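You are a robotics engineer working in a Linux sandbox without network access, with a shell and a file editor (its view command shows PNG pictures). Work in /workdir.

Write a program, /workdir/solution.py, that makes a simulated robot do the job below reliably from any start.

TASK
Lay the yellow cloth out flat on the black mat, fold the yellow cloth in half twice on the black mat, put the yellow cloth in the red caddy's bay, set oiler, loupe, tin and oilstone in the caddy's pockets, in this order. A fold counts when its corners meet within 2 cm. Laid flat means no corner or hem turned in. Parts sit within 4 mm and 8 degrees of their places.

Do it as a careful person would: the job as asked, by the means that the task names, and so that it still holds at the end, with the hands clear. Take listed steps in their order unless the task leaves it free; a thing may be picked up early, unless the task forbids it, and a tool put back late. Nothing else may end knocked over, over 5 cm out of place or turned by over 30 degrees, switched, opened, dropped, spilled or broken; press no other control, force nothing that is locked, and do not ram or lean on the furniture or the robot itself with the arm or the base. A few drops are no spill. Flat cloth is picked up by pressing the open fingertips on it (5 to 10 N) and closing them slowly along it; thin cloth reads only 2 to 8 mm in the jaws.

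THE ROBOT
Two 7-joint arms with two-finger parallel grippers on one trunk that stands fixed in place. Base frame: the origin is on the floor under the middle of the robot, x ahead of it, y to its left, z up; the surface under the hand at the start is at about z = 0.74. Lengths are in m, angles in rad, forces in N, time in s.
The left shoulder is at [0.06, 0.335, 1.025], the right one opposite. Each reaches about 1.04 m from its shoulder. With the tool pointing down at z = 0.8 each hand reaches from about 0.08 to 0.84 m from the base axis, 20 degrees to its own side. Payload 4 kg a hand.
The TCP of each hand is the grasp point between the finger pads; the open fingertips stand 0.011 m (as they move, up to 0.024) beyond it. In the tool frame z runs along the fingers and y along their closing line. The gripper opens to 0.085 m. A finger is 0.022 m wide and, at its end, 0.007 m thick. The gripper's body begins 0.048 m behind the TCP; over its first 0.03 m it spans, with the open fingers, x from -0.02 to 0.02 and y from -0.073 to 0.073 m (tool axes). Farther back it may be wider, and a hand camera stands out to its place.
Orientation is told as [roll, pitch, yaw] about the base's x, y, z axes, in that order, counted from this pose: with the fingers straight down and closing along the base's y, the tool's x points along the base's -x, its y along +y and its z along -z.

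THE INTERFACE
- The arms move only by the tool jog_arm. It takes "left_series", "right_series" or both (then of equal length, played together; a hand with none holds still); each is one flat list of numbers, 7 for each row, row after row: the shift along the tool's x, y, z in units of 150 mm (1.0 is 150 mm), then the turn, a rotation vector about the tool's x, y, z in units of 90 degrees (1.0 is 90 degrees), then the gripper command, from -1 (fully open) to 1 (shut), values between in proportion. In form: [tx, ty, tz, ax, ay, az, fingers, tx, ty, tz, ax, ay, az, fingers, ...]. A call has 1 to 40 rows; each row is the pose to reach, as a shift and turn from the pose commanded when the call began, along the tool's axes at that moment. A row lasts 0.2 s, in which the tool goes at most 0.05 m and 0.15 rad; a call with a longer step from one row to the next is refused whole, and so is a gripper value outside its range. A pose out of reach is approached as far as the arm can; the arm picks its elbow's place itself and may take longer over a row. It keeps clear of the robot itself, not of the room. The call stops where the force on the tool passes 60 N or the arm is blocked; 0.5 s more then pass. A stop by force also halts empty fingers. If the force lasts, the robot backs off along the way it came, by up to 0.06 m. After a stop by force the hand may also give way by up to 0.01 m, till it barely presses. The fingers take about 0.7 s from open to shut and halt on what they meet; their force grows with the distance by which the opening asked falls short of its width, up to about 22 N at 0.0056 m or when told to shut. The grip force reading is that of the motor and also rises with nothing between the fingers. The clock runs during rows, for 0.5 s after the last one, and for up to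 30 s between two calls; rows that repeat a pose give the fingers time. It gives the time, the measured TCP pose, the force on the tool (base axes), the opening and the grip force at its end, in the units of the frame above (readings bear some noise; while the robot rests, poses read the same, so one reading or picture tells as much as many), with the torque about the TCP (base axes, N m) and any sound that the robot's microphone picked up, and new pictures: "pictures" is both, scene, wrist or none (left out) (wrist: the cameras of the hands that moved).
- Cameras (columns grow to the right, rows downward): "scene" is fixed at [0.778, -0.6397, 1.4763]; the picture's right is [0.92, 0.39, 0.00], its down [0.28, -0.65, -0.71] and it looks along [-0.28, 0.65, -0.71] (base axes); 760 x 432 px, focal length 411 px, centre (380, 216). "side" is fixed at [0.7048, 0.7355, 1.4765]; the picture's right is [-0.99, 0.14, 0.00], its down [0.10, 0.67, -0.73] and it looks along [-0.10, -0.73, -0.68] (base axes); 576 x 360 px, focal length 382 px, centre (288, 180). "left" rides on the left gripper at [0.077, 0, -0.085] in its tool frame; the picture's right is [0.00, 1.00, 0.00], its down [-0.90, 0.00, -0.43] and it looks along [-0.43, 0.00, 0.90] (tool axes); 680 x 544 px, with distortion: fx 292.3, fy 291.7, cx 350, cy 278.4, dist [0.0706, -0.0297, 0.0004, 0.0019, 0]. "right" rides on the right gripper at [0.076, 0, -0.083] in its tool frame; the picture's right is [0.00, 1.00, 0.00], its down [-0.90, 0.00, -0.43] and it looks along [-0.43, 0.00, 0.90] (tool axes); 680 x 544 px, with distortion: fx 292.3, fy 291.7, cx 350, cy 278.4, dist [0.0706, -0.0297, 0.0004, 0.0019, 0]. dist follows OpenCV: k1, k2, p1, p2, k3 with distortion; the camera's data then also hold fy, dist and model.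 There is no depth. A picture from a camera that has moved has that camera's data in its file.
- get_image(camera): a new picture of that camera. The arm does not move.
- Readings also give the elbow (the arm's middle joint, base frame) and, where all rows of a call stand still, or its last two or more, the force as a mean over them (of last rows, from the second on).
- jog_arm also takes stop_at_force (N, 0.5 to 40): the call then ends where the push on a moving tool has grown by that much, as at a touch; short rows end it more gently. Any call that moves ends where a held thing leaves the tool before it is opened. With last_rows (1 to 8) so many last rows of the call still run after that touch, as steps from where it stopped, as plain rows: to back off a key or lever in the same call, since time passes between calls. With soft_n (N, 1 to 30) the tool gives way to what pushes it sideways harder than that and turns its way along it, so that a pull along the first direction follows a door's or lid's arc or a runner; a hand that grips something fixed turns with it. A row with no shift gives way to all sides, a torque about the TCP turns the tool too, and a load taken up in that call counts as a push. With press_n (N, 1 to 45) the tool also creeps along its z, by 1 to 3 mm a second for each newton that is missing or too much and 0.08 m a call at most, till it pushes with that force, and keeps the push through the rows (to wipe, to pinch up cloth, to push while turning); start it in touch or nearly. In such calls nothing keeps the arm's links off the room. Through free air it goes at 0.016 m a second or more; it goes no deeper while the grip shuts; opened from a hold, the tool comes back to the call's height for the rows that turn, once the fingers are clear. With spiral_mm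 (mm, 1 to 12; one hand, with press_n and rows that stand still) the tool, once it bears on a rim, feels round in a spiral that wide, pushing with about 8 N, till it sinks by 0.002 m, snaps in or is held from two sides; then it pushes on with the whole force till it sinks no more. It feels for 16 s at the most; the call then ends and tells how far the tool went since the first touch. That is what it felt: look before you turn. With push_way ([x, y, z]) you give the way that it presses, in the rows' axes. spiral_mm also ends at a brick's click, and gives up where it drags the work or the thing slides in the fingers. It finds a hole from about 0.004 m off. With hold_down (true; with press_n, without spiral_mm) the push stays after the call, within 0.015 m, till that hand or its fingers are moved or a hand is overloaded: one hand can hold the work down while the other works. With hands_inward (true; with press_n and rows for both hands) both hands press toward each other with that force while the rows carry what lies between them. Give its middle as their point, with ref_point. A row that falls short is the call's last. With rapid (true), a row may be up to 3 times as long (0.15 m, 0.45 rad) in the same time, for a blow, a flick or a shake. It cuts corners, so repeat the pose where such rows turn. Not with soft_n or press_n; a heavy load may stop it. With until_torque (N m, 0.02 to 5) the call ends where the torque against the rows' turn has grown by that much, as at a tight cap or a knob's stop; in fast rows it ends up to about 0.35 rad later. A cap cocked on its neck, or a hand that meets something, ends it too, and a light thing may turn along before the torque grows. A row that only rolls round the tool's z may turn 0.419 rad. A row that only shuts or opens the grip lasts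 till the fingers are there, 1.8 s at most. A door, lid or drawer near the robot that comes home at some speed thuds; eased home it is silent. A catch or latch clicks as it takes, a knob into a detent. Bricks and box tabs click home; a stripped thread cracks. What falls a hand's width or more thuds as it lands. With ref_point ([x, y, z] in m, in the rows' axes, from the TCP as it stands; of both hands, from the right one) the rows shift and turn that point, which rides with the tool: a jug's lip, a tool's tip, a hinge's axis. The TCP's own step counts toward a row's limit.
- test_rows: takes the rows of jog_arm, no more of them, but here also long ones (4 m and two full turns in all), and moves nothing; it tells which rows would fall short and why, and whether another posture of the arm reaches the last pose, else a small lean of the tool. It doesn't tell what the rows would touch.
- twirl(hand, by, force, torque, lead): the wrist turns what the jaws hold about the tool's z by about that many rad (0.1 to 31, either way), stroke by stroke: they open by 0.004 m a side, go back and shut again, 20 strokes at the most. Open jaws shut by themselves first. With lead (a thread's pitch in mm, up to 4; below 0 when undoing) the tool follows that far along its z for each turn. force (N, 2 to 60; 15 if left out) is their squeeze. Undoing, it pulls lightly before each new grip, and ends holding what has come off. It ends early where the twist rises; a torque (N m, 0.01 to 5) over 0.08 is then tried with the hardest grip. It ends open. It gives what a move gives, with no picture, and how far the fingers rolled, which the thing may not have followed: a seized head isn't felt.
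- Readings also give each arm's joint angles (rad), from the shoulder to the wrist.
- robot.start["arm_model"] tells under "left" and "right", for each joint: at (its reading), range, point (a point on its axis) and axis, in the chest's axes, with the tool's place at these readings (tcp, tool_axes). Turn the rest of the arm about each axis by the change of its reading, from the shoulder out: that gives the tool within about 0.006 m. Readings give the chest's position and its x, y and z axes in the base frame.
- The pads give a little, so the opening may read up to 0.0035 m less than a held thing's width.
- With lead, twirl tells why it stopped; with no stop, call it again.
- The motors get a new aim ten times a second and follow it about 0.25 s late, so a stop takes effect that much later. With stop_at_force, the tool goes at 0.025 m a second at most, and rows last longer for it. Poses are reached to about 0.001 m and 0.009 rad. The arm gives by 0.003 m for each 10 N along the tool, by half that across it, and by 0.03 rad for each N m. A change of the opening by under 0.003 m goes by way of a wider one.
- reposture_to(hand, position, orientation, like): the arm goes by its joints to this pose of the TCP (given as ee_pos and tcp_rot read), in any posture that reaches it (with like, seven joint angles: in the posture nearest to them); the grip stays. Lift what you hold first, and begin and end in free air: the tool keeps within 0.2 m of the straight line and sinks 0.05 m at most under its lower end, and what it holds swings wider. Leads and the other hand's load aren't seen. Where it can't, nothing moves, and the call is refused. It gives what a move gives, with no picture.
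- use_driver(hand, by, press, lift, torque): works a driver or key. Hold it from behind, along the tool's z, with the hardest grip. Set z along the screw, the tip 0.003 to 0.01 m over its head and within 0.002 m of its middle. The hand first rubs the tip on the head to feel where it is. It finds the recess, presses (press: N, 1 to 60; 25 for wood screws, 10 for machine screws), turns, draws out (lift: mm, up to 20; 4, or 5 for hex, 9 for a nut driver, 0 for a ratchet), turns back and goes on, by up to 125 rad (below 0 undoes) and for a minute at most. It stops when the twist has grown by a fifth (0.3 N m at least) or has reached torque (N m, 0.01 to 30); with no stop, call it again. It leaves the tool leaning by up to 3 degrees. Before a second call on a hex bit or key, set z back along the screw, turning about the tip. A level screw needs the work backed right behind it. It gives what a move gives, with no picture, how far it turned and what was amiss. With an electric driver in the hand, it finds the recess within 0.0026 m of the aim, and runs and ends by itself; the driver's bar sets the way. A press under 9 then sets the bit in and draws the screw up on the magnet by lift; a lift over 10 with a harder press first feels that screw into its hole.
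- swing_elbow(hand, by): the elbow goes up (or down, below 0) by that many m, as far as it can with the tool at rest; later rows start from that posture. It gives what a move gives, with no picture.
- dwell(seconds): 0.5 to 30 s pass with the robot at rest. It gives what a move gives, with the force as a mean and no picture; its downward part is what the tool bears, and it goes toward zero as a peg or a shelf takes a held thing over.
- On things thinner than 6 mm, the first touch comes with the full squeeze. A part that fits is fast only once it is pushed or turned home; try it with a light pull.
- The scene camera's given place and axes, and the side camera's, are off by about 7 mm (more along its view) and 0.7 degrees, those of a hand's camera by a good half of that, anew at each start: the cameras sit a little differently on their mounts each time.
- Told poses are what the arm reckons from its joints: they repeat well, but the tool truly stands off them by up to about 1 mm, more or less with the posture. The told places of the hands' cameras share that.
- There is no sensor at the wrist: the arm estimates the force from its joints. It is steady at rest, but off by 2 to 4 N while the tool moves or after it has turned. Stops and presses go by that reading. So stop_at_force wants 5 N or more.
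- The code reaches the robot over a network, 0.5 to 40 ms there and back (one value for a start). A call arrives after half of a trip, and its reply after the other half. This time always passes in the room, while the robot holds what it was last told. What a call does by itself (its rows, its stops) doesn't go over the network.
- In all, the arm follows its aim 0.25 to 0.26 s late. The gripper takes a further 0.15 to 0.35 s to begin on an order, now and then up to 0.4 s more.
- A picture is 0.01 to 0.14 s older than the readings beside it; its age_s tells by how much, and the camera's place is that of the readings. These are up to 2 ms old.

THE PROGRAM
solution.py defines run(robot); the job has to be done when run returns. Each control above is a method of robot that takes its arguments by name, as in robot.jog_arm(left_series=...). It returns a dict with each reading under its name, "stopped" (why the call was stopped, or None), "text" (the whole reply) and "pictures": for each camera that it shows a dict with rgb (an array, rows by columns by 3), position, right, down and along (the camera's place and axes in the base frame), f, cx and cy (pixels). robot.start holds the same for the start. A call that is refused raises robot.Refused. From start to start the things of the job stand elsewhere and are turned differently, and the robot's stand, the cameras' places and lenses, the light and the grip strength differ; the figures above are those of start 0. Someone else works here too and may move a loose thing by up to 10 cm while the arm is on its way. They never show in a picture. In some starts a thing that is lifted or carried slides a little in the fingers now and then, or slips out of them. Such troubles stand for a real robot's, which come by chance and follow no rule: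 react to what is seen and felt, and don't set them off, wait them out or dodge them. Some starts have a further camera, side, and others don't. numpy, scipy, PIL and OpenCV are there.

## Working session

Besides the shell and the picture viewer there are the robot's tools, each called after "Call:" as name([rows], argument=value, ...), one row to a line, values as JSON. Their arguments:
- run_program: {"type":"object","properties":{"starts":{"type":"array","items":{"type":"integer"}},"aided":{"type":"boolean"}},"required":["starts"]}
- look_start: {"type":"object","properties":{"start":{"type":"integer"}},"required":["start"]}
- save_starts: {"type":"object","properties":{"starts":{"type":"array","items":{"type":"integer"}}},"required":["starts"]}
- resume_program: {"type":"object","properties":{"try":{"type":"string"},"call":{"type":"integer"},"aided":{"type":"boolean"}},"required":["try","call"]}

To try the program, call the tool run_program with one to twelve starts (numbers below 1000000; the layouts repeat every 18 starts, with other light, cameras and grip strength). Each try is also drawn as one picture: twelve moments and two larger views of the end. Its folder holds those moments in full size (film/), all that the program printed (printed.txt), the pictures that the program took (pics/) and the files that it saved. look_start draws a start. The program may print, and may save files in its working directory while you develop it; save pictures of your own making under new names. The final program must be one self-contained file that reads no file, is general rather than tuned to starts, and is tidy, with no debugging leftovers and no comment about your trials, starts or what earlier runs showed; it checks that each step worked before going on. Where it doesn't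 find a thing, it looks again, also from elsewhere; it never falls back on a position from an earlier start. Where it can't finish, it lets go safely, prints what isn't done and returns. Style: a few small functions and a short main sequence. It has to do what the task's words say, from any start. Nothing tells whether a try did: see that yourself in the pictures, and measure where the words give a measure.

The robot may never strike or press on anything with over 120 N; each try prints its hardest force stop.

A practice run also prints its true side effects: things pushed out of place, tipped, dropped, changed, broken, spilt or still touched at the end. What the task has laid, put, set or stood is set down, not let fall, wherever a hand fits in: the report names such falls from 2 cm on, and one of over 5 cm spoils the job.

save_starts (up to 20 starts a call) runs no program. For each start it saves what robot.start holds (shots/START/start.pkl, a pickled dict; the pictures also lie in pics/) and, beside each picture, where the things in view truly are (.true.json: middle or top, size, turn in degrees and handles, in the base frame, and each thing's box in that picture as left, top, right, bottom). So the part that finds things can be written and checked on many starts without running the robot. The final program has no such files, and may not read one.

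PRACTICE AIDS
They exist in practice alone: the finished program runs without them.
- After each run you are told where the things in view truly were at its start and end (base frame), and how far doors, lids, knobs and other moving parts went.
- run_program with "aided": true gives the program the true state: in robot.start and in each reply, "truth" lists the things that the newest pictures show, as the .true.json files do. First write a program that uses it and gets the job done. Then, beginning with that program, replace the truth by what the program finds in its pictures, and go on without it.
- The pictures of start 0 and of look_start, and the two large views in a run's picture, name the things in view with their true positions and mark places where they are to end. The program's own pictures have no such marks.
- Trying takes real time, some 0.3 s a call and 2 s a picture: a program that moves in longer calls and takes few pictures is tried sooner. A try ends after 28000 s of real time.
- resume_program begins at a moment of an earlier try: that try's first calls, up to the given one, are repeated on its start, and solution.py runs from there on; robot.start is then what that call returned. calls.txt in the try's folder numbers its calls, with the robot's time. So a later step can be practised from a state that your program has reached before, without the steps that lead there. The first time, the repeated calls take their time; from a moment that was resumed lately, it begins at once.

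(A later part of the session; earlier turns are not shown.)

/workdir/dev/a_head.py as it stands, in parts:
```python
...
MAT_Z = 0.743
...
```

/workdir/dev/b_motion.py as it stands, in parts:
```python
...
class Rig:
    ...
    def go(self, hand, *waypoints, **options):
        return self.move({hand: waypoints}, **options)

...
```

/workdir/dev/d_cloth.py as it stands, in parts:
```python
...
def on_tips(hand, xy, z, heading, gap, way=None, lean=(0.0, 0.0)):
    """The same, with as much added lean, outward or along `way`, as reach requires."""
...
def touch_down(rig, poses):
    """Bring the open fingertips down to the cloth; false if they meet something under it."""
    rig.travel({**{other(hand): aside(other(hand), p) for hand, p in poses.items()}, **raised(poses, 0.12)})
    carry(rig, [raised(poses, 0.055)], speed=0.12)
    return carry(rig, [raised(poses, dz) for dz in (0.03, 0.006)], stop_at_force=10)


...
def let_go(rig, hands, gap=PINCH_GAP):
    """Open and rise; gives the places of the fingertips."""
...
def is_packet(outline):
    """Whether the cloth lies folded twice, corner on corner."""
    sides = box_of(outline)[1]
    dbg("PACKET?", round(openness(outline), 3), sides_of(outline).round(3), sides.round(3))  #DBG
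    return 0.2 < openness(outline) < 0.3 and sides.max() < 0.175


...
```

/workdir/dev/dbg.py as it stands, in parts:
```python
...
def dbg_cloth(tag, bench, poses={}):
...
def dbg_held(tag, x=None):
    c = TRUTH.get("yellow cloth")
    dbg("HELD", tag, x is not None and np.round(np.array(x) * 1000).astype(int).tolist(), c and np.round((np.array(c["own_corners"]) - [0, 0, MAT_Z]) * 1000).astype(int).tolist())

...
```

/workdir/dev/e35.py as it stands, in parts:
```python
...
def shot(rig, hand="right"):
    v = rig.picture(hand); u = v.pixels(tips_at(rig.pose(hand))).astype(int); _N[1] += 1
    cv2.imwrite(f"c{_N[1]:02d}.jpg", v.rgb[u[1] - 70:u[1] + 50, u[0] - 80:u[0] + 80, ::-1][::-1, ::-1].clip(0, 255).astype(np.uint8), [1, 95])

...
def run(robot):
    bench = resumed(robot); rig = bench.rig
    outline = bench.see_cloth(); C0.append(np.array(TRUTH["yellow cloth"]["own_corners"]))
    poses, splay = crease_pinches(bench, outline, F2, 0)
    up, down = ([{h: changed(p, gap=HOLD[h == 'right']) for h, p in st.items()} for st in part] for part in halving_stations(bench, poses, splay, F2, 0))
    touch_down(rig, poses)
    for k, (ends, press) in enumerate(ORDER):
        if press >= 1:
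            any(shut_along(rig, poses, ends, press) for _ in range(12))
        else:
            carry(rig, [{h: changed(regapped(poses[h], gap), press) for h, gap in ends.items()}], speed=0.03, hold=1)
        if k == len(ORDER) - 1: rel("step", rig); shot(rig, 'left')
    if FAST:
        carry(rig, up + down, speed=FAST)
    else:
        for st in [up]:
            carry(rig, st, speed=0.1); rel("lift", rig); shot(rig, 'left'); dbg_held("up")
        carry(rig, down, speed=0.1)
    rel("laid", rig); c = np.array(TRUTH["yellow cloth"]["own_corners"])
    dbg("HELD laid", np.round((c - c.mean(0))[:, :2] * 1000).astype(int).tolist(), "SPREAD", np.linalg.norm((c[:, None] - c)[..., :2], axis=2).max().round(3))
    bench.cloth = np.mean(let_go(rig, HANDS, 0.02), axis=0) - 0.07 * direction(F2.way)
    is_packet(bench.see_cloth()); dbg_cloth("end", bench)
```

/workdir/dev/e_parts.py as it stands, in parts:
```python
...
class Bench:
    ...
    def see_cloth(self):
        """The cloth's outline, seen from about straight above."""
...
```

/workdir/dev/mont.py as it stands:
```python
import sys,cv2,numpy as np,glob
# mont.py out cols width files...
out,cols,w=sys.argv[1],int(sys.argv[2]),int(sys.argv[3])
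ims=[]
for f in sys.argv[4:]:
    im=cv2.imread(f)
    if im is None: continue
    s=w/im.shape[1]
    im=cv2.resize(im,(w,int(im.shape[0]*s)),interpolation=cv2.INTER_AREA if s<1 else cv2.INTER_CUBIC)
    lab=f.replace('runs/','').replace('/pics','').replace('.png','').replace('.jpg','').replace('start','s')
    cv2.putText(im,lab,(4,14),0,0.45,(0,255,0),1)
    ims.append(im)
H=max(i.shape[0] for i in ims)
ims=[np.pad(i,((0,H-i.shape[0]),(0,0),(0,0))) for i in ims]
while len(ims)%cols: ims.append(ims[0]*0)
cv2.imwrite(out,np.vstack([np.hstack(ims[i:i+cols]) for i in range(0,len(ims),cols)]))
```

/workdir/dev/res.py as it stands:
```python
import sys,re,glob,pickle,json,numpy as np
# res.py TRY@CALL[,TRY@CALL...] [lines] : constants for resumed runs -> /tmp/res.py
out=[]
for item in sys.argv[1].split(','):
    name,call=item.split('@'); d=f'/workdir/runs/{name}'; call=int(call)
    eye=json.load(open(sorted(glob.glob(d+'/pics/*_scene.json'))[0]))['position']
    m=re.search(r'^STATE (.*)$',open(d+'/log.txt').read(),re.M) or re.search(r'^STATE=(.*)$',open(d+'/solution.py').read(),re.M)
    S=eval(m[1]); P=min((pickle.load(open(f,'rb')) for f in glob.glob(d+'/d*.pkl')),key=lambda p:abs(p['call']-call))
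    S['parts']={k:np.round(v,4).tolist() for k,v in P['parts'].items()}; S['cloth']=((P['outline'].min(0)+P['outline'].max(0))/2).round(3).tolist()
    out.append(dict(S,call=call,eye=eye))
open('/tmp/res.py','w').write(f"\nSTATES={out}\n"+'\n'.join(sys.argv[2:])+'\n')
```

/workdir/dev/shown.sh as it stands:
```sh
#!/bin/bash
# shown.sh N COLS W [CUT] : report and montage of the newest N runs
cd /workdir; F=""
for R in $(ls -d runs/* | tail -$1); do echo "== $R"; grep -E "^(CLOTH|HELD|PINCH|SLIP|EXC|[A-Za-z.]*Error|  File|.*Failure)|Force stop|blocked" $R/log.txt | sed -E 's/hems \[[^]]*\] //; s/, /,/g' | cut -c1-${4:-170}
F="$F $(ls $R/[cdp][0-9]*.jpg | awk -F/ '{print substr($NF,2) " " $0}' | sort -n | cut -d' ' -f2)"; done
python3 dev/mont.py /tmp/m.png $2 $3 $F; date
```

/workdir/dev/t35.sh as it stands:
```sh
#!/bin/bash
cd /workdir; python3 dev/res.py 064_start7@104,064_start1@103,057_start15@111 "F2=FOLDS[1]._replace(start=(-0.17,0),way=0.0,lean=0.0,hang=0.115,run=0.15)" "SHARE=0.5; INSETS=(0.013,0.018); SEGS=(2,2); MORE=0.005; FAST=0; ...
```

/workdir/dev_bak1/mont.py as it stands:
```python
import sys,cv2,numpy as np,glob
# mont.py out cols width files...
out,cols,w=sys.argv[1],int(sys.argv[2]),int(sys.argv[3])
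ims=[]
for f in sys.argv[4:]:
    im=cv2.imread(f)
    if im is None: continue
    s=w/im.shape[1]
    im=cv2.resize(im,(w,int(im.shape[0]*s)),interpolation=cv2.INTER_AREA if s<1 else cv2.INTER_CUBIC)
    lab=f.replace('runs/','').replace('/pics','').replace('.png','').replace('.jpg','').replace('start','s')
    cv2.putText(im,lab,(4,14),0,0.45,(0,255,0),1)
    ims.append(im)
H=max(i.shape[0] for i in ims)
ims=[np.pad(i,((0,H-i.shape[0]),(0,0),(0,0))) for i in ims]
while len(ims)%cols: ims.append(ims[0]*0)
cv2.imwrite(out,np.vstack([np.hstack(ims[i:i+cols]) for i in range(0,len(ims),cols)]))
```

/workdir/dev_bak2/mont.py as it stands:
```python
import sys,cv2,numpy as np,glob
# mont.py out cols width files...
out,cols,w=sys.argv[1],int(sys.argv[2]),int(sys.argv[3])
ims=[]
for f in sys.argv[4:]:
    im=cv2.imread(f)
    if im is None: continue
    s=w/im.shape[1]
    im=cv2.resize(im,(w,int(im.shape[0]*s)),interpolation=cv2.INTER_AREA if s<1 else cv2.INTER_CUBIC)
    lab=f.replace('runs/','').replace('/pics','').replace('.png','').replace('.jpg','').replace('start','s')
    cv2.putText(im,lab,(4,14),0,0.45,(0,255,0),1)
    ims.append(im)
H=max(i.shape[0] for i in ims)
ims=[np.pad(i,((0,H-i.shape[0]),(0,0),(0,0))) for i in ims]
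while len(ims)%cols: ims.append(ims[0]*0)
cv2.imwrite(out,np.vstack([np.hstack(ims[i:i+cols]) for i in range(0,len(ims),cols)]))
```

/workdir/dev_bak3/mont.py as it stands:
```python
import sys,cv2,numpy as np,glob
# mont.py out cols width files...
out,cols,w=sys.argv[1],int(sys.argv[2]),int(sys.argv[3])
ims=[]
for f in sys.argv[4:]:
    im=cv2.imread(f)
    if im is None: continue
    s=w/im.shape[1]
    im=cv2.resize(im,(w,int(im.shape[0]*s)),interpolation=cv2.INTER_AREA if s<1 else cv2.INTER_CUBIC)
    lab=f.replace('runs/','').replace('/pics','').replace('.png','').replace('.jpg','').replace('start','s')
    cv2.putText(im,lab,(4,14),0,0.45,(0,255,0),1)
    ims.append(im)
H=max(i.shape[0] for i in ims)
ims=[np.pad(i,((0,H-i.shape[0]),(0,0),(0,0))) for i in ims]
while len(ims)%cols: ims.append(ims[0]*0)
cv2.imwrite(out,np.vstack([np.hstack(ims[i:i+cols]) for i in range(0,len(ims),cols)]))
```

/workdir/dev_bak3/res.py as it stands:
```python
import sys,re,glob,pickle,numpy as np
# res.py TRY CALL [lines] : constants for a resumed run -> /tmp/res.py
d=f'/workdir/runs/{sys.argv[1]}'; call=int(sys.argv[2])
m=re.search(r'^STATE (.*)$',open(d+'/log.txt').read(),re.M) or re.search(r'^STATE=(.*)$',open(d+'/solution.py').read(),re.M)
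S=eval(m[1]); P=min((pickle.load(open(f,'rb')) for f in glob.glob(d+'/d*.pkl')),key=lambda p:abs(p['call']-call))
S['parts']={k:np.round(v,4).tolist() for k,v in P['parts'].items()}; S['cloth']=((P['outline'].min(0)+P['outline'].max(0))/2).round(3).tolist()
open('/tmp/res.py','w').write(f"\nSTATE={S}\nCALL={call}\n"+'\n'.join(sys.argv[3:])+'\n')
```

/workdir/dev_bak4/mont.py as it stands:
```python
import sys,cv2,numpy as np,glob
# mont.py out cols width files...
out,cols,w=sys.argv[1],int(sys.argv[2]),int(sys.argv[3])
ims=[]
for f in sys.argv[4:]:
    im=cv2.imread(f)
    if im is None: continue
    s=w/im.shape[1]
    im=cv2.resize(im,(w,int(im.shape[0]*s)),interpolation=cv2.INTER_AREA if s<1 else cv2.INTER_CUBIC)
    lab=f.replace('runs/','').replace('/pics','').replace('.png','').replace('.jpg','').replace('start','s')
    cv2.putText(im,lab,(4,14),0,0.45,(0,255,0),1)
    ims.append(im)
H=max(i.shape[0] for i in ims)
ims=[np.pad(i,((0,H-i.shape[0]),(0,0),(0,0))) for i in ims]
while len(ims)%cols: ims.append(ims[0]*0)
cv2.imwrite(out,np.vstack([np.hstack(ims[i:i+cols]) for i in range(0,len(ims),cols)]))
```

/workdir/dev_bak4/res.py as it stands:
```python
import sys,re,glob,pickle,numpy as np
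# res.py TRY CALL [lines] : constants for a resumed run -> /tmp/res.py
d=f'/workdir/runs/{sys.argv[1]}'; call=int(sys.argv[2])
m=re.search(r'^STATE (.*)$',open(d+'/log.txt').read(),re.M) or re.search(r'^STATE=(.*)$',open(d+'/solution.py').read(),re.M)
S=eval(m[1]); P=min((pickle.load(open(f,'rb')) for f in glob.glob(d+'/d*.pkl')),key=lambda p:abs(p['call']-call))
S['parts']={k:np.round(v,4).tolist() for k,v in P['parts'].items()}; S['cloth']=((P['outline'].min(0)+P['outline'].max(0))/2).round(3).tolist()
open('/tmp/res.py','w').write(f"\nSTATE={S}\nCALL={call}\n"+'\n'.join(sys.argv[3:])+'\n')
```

View /tmp/m.png

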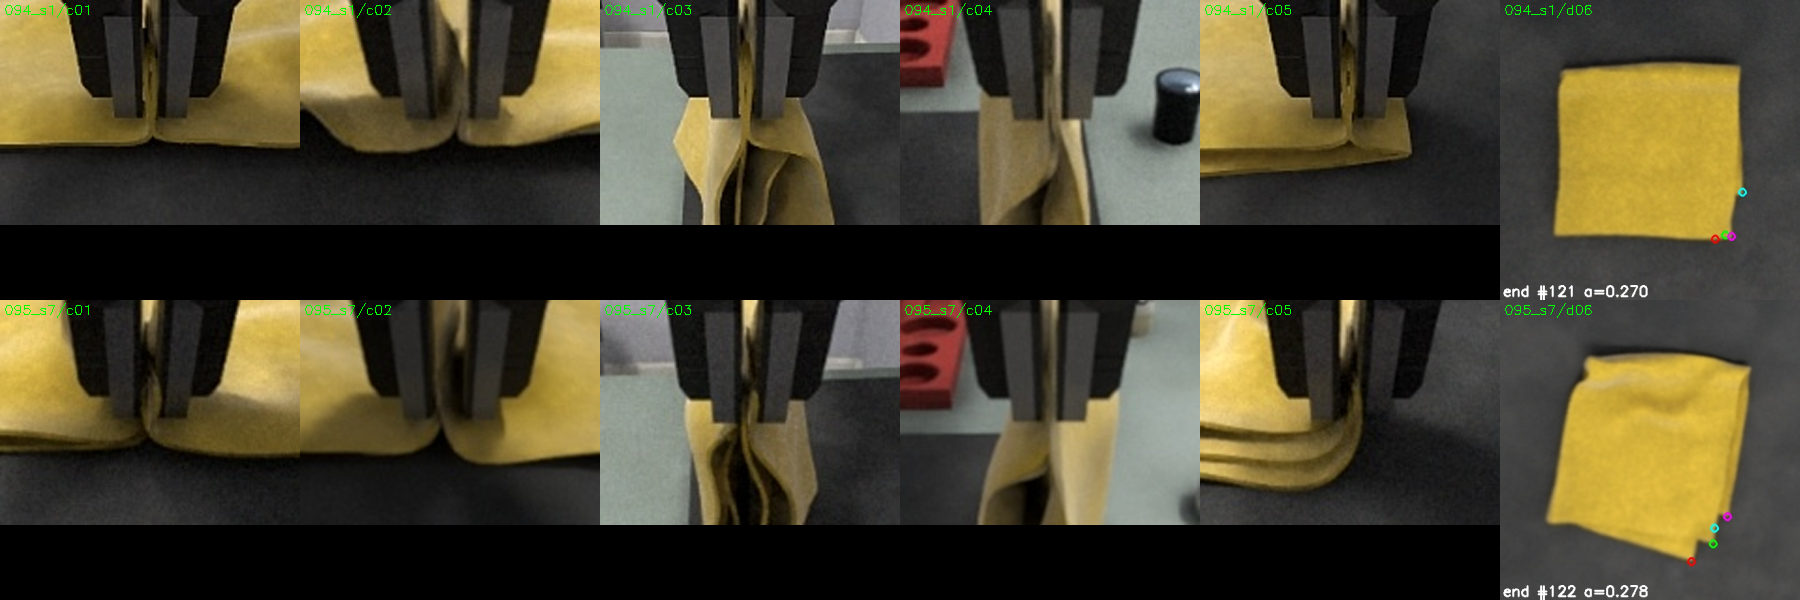

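```bash
cd /workdir; cat >> dev/e35.py <<'EOF'
    for _ in range(PUSHES):
        c = np.array(TRUTH["yellow cloth"]["own_corners"])[:, :2]; k = c[:, 0].argmin(); goal = np.median(c[:, 0])
        at = lambda x, dy: on_tips("right", (x, c[k, 1] + dy), MAT_Z - 0.001, 0.0, 0.012)
        touch_down(rig, {"right": at(c[k, 0] - 0.025, 0.025)})
        rig.go("right", at(c[k, 0] - 0.025, 0.025), at(c[k, 0] - 0.008, 0.025), at(goal - 0.003, 0.01), speed=0.03); shot(rig); dbg_held("pushed")
        let_go(rig, ["right"], 0.012)
        is_packet(bench.see_cloth()); dbg_cloth("end", bench)
EOF
sed -i "s/; shot(rig, 'left')//g" dev/e35.py
dev/t35.sh "PUSHES=1; TILT=0; SEGS=(2,3); MORE=0.007; INSETS=(0.011,0.02); F2=F2._replace(low=0.006, run=0.14)" "ORDER=[({'left':0},9),({'right':0},10)]"
```

```text
(no output)
```

Call:
resume_program(try="064_start1", call=103, aided=true)

```text
start 1: the program ran to its end; ended at 292 s after 26 calls; force stops 0; side effects: none; picture: runs/096_start1/film.png
truly, at the start (base frame, m): yellow cloth middle [0.387, -0.197, 0.756], its own corners [[0.313, -0.264, 0.741], [0.369, -0.156, 0.741], [0.421, -0.118, 0.762], [0.328, -0.276, 0.744]], 25% lying open; black mat top [0.67, 0.095, 0.743], turned -90.0 degrees; red caddy's bay top [0.732, -0.26, 0.744], turned -90.0 degrees; black loupe middle [0.413, -0.075, 0.76], turned -11.0 degrees; small oiler middle [0.525, -0.432, 0.799], turned 89.0 degrees; marking blue tin middle [0.468, -0.208, 0.756], turned -169.0 degrees; orange oilstone middle [0.483, -0.337, 0.752], turned 46.0 degrees; red caddy middle [0.7, -0.26, 0.755], turned -90.0 degrees; blue plug middle [0.682, -0.483, 0.751], turned -90.0 degrees; blue lead middle [0.562, -0.525, 0.746]; blue plug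 middle [0.682, -0.567, 0.751], turned -90.0 degrees; yellow plug middle [0.682, -0.633, 0.751], turned -90.0 degrees; yellow lead middle [0.562, -0.675, 0.746]
truly, at the end (base frame, m): yellow cloth middle [0.62, 0.05, 0.748], its own corners [[0.553, -0.018, 0.753], [0.563, -0.025, 0.749], [0.562, -0.028, 0.75], [0.579, -0.027, 0.744]], 26% lying open; black mat top [0.67, 0.095, 0.743], turned -90.0 degrees; red caddy's bay top [0.732, -0.26, 0.744], turned -90.0 degrees; black loupe middle [0.413, -0.075, 0.76], turned -11.0 degrees; small oiler middle [0.525, -0.432, 0.799], turned 89.0 degrees; marking blue tin middle [0.468, -0.208, 0.756], turned -169.0 degrees; orange oilstone middle [0.483, -0.337, 0.752], turned 46.0 degrees; red caddy middle [0.7, -0.26, 0.755], turned -90.0 degrees; blue lead middle [0.562, -0.525, 0.746]; blue plug middle [0.682, -0.483, 0.751], turned -90.0 degrees; blue plug middle [0.682, -0.567, 0.751], turned -90.0 degrees
```

Call:
resume_program(try="064_start7", call=104, aided=true)

```text
start 7: the program ran to its end; ended at 302 s after 26 calls; force stops 0; side effects: none; picture: runs/097_start7/film.png
truly, at the start (base frame, m): yellow cloth middle [0.344, -0.173, 0.757], its own corners [[0.271, -0.233, 0.741], [0.3, -0.135, 0.741], [0.358, -0.042, 0.741], [0.314, -0.217, 0.742]], 26% lying open; black mat top [0.67, 0.145, 0.743], turned -90.0 degrees; red caddy's bay top [0.732, -0.21, 0.744], turned -90.0 degrees; black loupe middle [0.477, -0.125, 0.76], turned -107.0 degrees; small oiler middle [0.412, -0.244, 0.799], turned 134.0 degrees; marking blue tin middle [0.389, 0.031, 0.756], turned 131.0 degrees; orange oilstone middle [0.525, -0.311, 0.752], turned 108.0 degrees; blue lead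 middle [0.562, -0.475, 0.746]; red caddy middle [0.7, -0.21, 0.755], turned -90.0 degrees; blue plug middle [0.682, -0.433, 0.751], turned -90.0 degrees; blue plug middle [0.682, -0.517, 0.751], turned -90.0 degrees; yellow plug middle [0.682, -0.583, 0.751], turned -90.0 degrees; yellow lead middle [0.562, -0.625, 0.746]; yellow plug middle [0.682, -0.667, 0.751], turned -90.0 degrees
truly, at the end (base frame, m): yellow cloth middle [0.612, 0.101, 0.748], its own corners [[0.53, 0.044, 0.746], [0.549, 0.031, 0.755], [0.556, 0.026, 0.745], [0.551, 0.029, 0.748]], 27% lying open; black mat top [0.67, 0.145, 0.743], turned -90.0 degrees; red caddy's bay top [0.732, -0.21, 0.744], turned -90.0 degrees; black loupe middle [0.477, -0.125, 0.76], turned -107.0 degrees; small oiler middle [0.412, -0.244, 0.799], turned 134.0 degrees; marking blue tin middle [0.389, 0.031, 0.756], turned 131.0 degrees; orange oilstone middle [0.525, -0.311, 0.752], turned 108.0 degrees; red caddy middle [0.7, -0.21, 0.755], turned -90.0 degrees; blue lead middle [0.562, -0.475, 0.746]; blue plug middle [0.682, -0.433, 0.751], turned -90.0 degrees; blue plug middle [0.682, -0.517, 0.751], turned -90.0 degrees
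```

```bash
cd /workdir; dev/shown.sh 2 6 300 200
```

```text
== runs/096_start1
HELD splay [0.37 0.37]
HELD step [3.5,5.1] 20.2 [-25,24,25,-33]
HELD lift [3.1,3.5] 31.4 [-292,-14,-8,-248]
HELD up False [[489,-13,14],[488,-14,27],[491,-20,31],[526,-19,39]]
HELD laid [3.5,3.9] 31.9 [-240,50,53,-197]
HELD laid [[-14,8],[-3,2],[-3,-2],[21,-7]] SPREAD 0.039
CLOTH end [[0.541,-0.011,0.751],[0.551,-0.016,0.747],[0.55,-0.019,0.751],[0.578,-0.026,0.744]] 0.26 0.774 spread 0.04 #120
HELD pushed False [[561,-13,15],[564,-23,9],[563,-26,9],[579,-27,1]]
CLOTH end [[0.553,-0.018,0.753],[0.563,-0.025,0.749],[0.562,-0.028,0.75],[0.579,-0.027,0.744]] 0.26 0.765 spread 0.028 #129
== runs/097_start7
HELD splay [0.41 0.41]
HELD step [3.2,3.6] 26.1 [21,33,-30,-30]
HELD lift [3.2,3.6] 25.8 [-11,-25,-286,-301]
HELD up False [[483,46,3],[470,35,26],[506,30,24],[491,33,19]]
HELD laid [3.2,3.6] 26.1 [33,51,-237,-245]
HELD laid [[-17,13],[2,0],[11,-9],[3,-3]] SPREAD 0.036
CLOTH end [[0.527,0.048,0.746],[0.546,0.035,0.755],[0.555,0.027,0.746],[0.547,0.032,0.747]] 0.27 0.769 spread 0.035 #121
HELD pushed False [[556,39,3],[559,32,33],[557,27,1],[557,30,14]]
CLOTH end [[0.53,0.044,0.746],[0.549,0.031,0.755],[0.556,0.026,0.745],[0.551,0.029,0.748]] 0.27 0.763 spread 0.032 #130
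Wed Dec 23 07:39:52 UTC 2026
```

View /tmp/m.png

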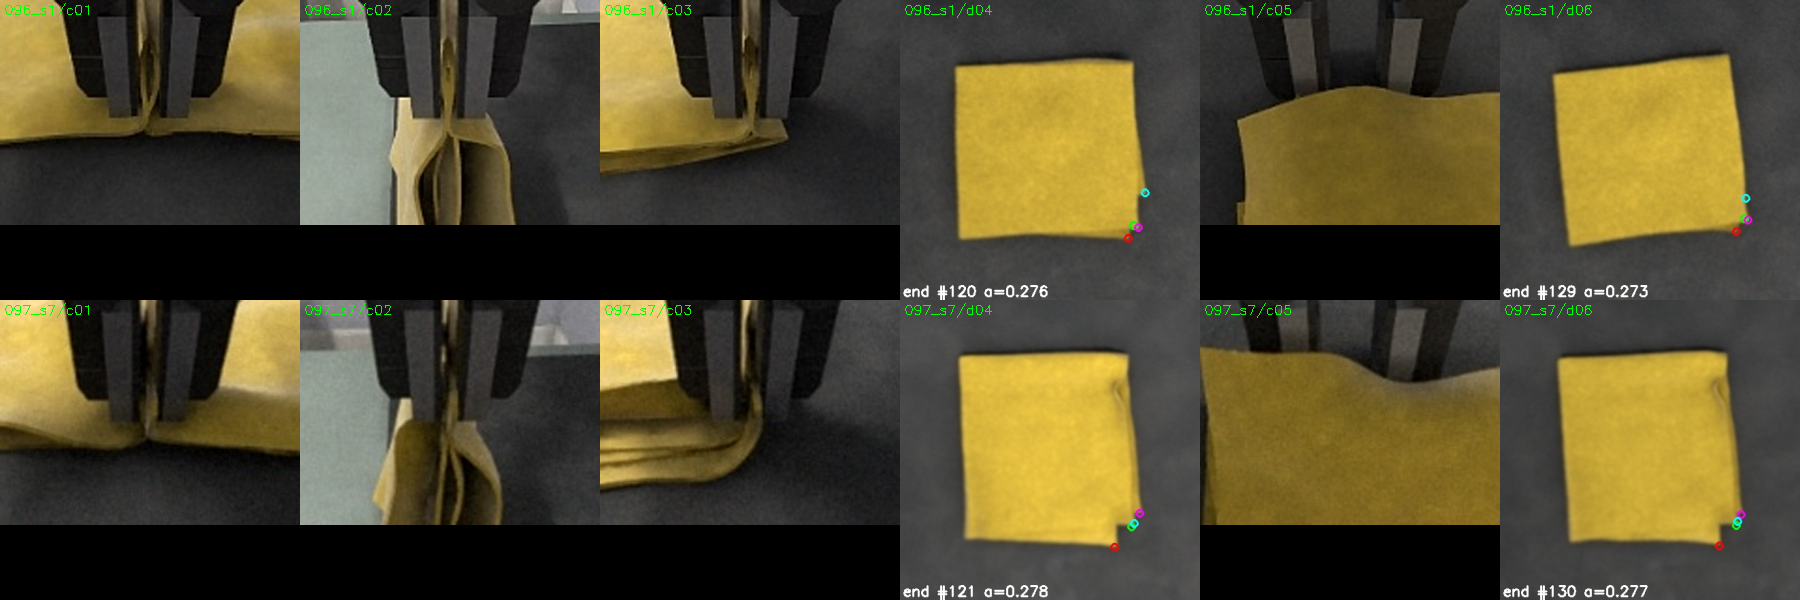

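```bash
cd /workdir; wc -l dev/*.py; cat dev/a_head.py dev/b_motion.py
```

```text
    92 dev/a_head.py
   200 dev/b_motion.py
   196 dev/c_vision.py
    12 dev/cz.py
   542 dev/d_cloth.py
    71 dev/dbg.py
    19 dev/e1.py
    38 dev/e10.py
    21 dev/e11.py
    21 dev/e12.py
    49 dev/e13.py
    35 dev/e14.py
    43 dev/e15.py
    23 dev/e16.py
    26 dev/e17.py
    19 dev/e18.py
    26 dev/e19.py
    30 dev/e2.py
    27 dev/e20.py
    81 dev/e21.py
     8 dev/e22.py
     6 dev/e23.py
    22 dev/e24.py
    26 dev/e25.py
    53 dev/e26.py
     4 dev/e27.py
    40 dev/e28.py
    19 dev/e29.py
    35 dev/e3.py
    31 dev/e30.py
    84 dev/e31.py
    34 dev/e32.py
    52 dev/e33.py
    71 dev/e34.py
    77 dev/e35.py
    29 dev/e4.py
    43 dev/e5.py
    47 dev/e6.py
    15 dev/e7.py
    23 dev/e8.py
    24 dev/e9.py
   279 dev/e_parts.py
     4 dev/ed.py
    17 dev/ev.py
    12 dev/f1.py
    35 dev/f_main.py
    23 dev/fake.py
    71 dev/lib0.py
    10 dev/lint.py
    16 dev/mont.py
    40 dev/off.py
   246 dev/old_d_cloth.py
     8 dev/pin.py
    11 dev/res.py
    12 dev/seq.py
     7 dev/t_mat.py
     8 dev/tagv.py
    61 dev/x_common.py
  3174 total
"""Spread and fold the yellow cloth, lay it in the caddy, then fill the caddy's pockets."""
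import itertools
from collections import namedtuple

import cv2
import numpy as np
from scipy import ndimage
from scipy.optimize import least_squares, minimize
from scipy.spatial.transform import Rotation

HANDS = ("left", "right")
SHOULDER = {"left": np.array([0.06, 0.335, 1.025]), "right": np.array([0.06, -0.335, 1.025])}
UPPER_ARM, FOREARM = 0.421, 0.314
ARM_REACH = 0.716       # shoulder to wrist, elbow still a little bent
ARM_FOLDED = 0.27       # the same, elbow nearly fully bent
HAND_LENGTH = 0.31      # wrist to TCP
FULL_GAP = 0.085
EMPTY = 0.0006          # shut fingers that read less hold nothing
FINGER_ROW = 305        # below this row a hand's picture shows its own fingers
MAX_LEAN = 0.72         # more would bring the hand's body down on the table
TABLE_Z = 0.74
MAT_Z = 0.743
MAT_SIDE = 0.4
HEMS = np.array([0.276, 0.296])
PINCH_GAP = 0.038
SQUARE = np.array([[-1, -1], [1, -1], [1, 1], [-1, 1]])
CADDY_SIDES = np.array([0.264, 0.24])
FLOOR_Z, STRIP_Z = 0.744, 0.76      # the caddy's floor, and the top of its strip of pockets
BAY = np.array([0.032, 0.0])        # the bay's middle in the caddy's frame
BAY_SIDES = np.array([0.192, 0.232])

# Colours are ranges of hue, saturation and brightness, in pictures scaled so that the mat is MAT_GREY.
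MAT_GREY = 60
YELLOW = (33, 62), (0.42, 1), (40, 999)
RED = (-12, 11), (0.42, 1), (15, 999)
CREAM = (28, 62), (0.13, 0.4), (85, 999)
BLACK = (0, 360), (0, 0.45), (0, 85)
GLASS = (188, 216), (0.14, 0.5), (50, 999)
BLUE = (205, 238), (0.17, 0.68), (50, 999)
ORANGE = (12, 31), (0.42, 1), (45, 999)

# A part has `sides` (one figure if round) at the height `level`, where the fingers take it `bite` deep. Its pocket
# has the sides `hole` and lies at `pocket`; the hand fits in there at `heading` and `lean` (caddy's frame).
Part = namedtuple("Part", "name colours sides level height bite pocket hole heading lean")
PARTS = (
    Part("oiler", (CREAM, RED), (0.04,), 0.066, 0.118, 0.015, (-0.1, 0.092), (0.0425,), 0.0, 0.0),
    Part("loupe", (GLASS, BLACK), (0.033,), 0.039, 0.04, 0.016, (-0.1, 0.0485), (0.031,), np.pi / 2, 0.4),
    Part("tin", (BLUE,), (0.05,), 0.032, 0.032, 0.013, (-0.1, -0.002), (0.0525,), 0.63, 0.0),
    Part("oilstone", (ORANGE,), (0.025, 0.07), 0.025, 0.025, 0.011, (-0.1, -0.0775), (0.028, 0.073), np.pi / 2, 0.0))


class Failure(Exception):
    """A step of the job cannot be finished."""


# ---------------------------------------------------------------- geometry

def unit(v):
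    return np.asarray(v, float) / max(np.linalg.norm(v), 1e-9)


def direction(angle):
    return np.array([np.cos(angle), np.sin(angle)])


def bearing(v):
    return float(np.arctan2(v[1], v[0]))


def wrap(angle, period=2 * np.pi):
    return (angle + period / 2) % period - period / 2


def leftward(v):
    return np.array([-v[1], v[0]])


def from_frame(frame, points):
    """Base coordinates of points given in a flat frame (x, y, angle)."""
    ahead = direction(frame[2])
    return np.asarray(points, float) @ np.array([ahead, leftward(ahead)]) + frame[:2]


def to_frame(frame, points):
    ahead = direction(frame[2])
    return (np.asarray(points, float) - frame[:2]) @ np.array([ahead, leftward(ahead)]).T


def at_height(points, z):
    points = np.asarray(points, float)
    return np.concatenate([points, np.broadcast_to(z, points.shape[:-1])[..., None]], -1)


# ---------------------------------------------------------------- motion
# A pose is [x, y, z, heading, lean x, lean y, gap]. The heading is the side on which the
# hand's camera stands; the lean is how far, and which way, the fingers point off the vertical.

def pose(xy, z, heading, gap, lean=(0.0, 0.0)):
    return np.array([xy[0], xy[1], z, heading, lean[0], lean[1], gap])


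def changed(p, dz=0.0, shift=(0.0, 0.0), gap=None):
    return pose(p[:2] + shift, p[2] + dz, p[3], p[6] if gap is None else gap, p[4:6])


def tool_axes(p):
    turn = Rotation.from_rotvec([p[5], -p[4], 0]) * Rotation.from_euler("z", p[3])
    return turn.as_matrix() @ np.diag([1.0, -1.0, -1.0])


def attitude(axes, near):
    """The heading, of those that fit the one closest to `near`, and the lean of a tool with these axes."""
    lean = unit(axes[:2, 2]) * np.arccos(np.clip(-axes[2, 2], -1, 1))
    side = Rotation.from_rotvec([-lean[1], lean[0], 0]).apply(axes[:, 0])
    return near + wrap(bearing(side) - near), lean


def outward(hand, xy):
    return bearing(np.asarray(xy[:2]) - SHOULDER[hand][:2])


def arm_joints(hand, p):
    """Where the elbow and the wrist are, with the elbow held up."""
    wrist = p[:3] - HAND_LENGTH * tool_axes(p)[:, 2]
    span = np.linalg.norm(wrist - SHOULDER[hand])
    along = unit(wrist - SHOULDER[hand])
    ahead = min((UPPER_ARM ** 2 - FOREARM ** 2 + span ** 2) / (2 * span), UPPER_ARM)
    up = unit([0, 0, 1] - along[2] * along)
    return SHOULDER[hand] + ahead * along + np.sqrt(UPPER_ARM ** 2 - ahead ** 2) * up, wrist


def stretch(hand, p):
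    return np.linalg.norm(arm_joints(hand, p)[1] - SHOULDER[hand])


def reachable(hand, p):
    elbow, wrist = arm_joints(hand, p)
    return stretch(hand, p) <= ARM_REACH and unit(wrist - elbow) @ tool_axes(p)[:, 2] > -0.25


def body(hand, p):
    """Balls [x, y, z, radius] that cover the fingers, the hand with its cameras and the forearm."""
    finger, knuckle = p[6] / 2 + 0.004, 0.038 + p[6] / 8
    balls = [(0.055, 0, -0.165, 0.045), (0, 0, -0.11, 0.045), (0, 0, -0.17, 0.048), (0, 0, -0.24, 0.05)]
    for side in (-1, 1):
        balls += [(0, side * finger, 0.01, 0.013), (0, side * (finger + 0.008), -0.025, 0.02),
                  (0, side * knuckle, -0.065, 0.028), (side * 0.072, 0, -0.095, 0.03)]
    balls = np.array(balls)
    balls[:, :3] = balls[:, :3] @ tool_axes(p).T + p[:3]
    return np.vstack([balls, at_height(np.linspace(*arm_joints(hand, p), 6), 0.055)])


def clearance(balls, others):
    apart = np.linalg.norm(balls[:, None, :3] - others[:, :3], axis=2)
    return np.min(apart - balls[:, 3:] - others[:, 3], initial=1.0)


def arms_apart(poses):
    return clearance(*(body(hand, poses[hand]) for hand in HANDS))


def leaned(hand, p, way=None):
    """The pose with just enough added lean, outward or along `way`, to be within reach."""
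    way = direction(outward(hand, p)) if way is None else way
    p = p.copy()
    while not reachable(hand, p) and np.linalg.norm(p[4:6]) < 1.5:
        p[4:6] += 0.02 * way
    return p


def rest_pose(hand):
    """A pose beside the work, out of the other arm's way."""
    return pose(SHOULDER[hand][:2] * [1, 1.1] + [0.4, 0], 1.05, 0.0, FULL_GAP)


def other(hand):
    return HANDS[hand == "left"]


def nearest_hand(xy):
    return min(HANDS, key=lambda hand: np.linalg.norm(xy[:2] - SHOULDER[hand][:2]))


class Rig:
    """The robot, moved by poses in the base frame."""

    def __init__(self, robot):
        self.robot = robot
        self.state = robot.start
        self.heading = {hand: outward(hand, robot.start[hand + "_ee_pos"]) + side * robot.start[hand + "_joint angles"][6]
                        for hand, side in zip(HANDS, (-1, 1))}
        self.grip = {hand: FULL_GAP for hand in HANDS}
        self.cameras = {}

    def gap(self, hand):
        return self.state[hand + "_finger_gap"]

    def pose(self, hand):
        """The measured pose, with the gap that was last asked for."""
        axes = Rotation.from_euler("xyz", self.state[hand + "_tcp_rot"]).as_matrix() * [-1, 1, -1]
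        heading, lean = attitude(axes, self.heading[hand])
        place = self.state[hand + "_ee_pos"]
        return pose(place, place[2], heading, self.grip[hand], lean)

    def poses(self, hands=HANDS):
        return {hand: self.pose(hand) for hand in hands}

    def play(self, rows, **options):
        """Run one pose a row for each hand given; tells whether it ran without a stop."""
        for first in range(0, len(next(iter(rows.values()))), 40):
            series = {}
            for hand, poses in rows.items():
                start = self.pose(hand)
                axes = tool_axes(start)
                numbers = []
                for p in poses[first:first + 40]:
                    numbers += list(axes.T @ (p[:3] - start[:3]) / 0.15)
                    numbers += list(Rotation.from_matrix(axes.T @ tool_axes(p)).as_rotvec() / (np.pi / 2))
                    numbers.append(np.clip(1 - 2 * p[6] / FULL_GAP, -1, 1))
                    self.heading[hand], self.grip[hand] = p[3], p[6]
                series[hand + "_series"] = [float(n) for n in numbers]
            self.state = self.robot.jog_arm(**series, **options)
            dbg_call(self, rows, first, options)  #DBG
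            if self.state["stopped"]:
                return False
        return True

    def rows_through(self, paths, speed=0.24):
        last = {hand: self.pose(hand) for hand in paths}
        rows = {hand: [] for hand in paths}
        for goals in zip(*paths.values()):
            steps = [goal - last[hand] for hand, goal in zip(paths, goals)]
            count = max(max(np.linalg.norm(s[:3]) / (0.2 * speed), np.linalg.norm(s[3:6]) / 0.125) for s in steps)
            for hand, goal in zip(paths, goals):
                rows[hand] += list(np.linspace(last[hand], goal, int(count) + 2)[1:])
                last[hand] = goal
        return rows

    def arms_meet(self, rows):
        now = {hand: self.pose(hand) for hand in HANDS}
        least = min(arms_apart({**now, **dict(zip(rows, row))}) for row in zip(*rows.values()))
        return least < min(0.0, arms_apart(now) - 0.005)

    def move(self, paths, speed=0.24, hold=0, **options):
        """Lead the hands through their waypoints, in step with each other."""
        rows = self.rows_through(paths, speed)
        if self.arms_meet(rows):
            raise Failure("the arms would have met")
        rows = {hand: poses + poses[-1:] * hold for hand, poses in rows.items()}
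        for _ in range(4):
            if self.play(rows, **options):
                return True
            # Cloth that slides off an open finger also ends a call; the move then goes on.
            hand = next(iter(rows))
            if "left the tool" not in self.state["stopped"] or any(self.gap(h) < EMPTY and self.grip[h] == 0 for h in rows):
                break
            reached = np.argmin([np.linalg.norm(p[:6] - self.pose(hand)[:6]) for p in rows[hand]])
            rows = self.rows_through({hand: poses[reached:] for hand, poses in rows.items()})
        return False

    def travel(self, goals):
        """Take empty hands to poses in free air; where their ways cross, one draws back first."""
        paths = {hand: [goal] for hand, goal in goals.items()}
        for hand in sorted(HANDS, key=lambda hand: self.arms_meet(self.rows_through({hand: [rest_pose(hand)]}))):
            if self.arms_meet(self.rows_through(paths)):
                self.go(hand, rest_pose(hand))
        self.move(paths)
        for hand, goal in goals.items():
            if np.linalg.norm(self.pose(hand)[:3] - goal[:3]) > 0.015:
                self.unwind(hand)
                self.go(hand, goal)

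    def unwind(self, hand):
        """Bring an arm that is caught at a joint's limit back to its plain posture."""
        dbg("UNWIND", hand, self.state[hand + "_joint angles"])  #DBG
        try:
            self.state = self.robot.reposture_to(
                hand=hand, position=[float(v) for v in rest_pose(hand)[:3]], orientation=[0.0, 0.0, np.pi],
                like=[0.0, 0.2, 0.0, 1.7, 0.0, 1.25, 0.0])
            dbg_truth(self.state)  #DBG
            self.heading[hand] = 0.0
        except self.robot.Refused:
            self.go(hand, rest_pose(hand))

    def go(self, hand, *waypoints, **options):
        return self.move({hand: waypoints}, **options)

    def picture(self, camera):
        reply = self.robot.get_image(camera=camera)
        dbg_truth(reply)  #DBG
        return View(reply["pictures"][camera], *self.cameras.get(camera, ()))
```

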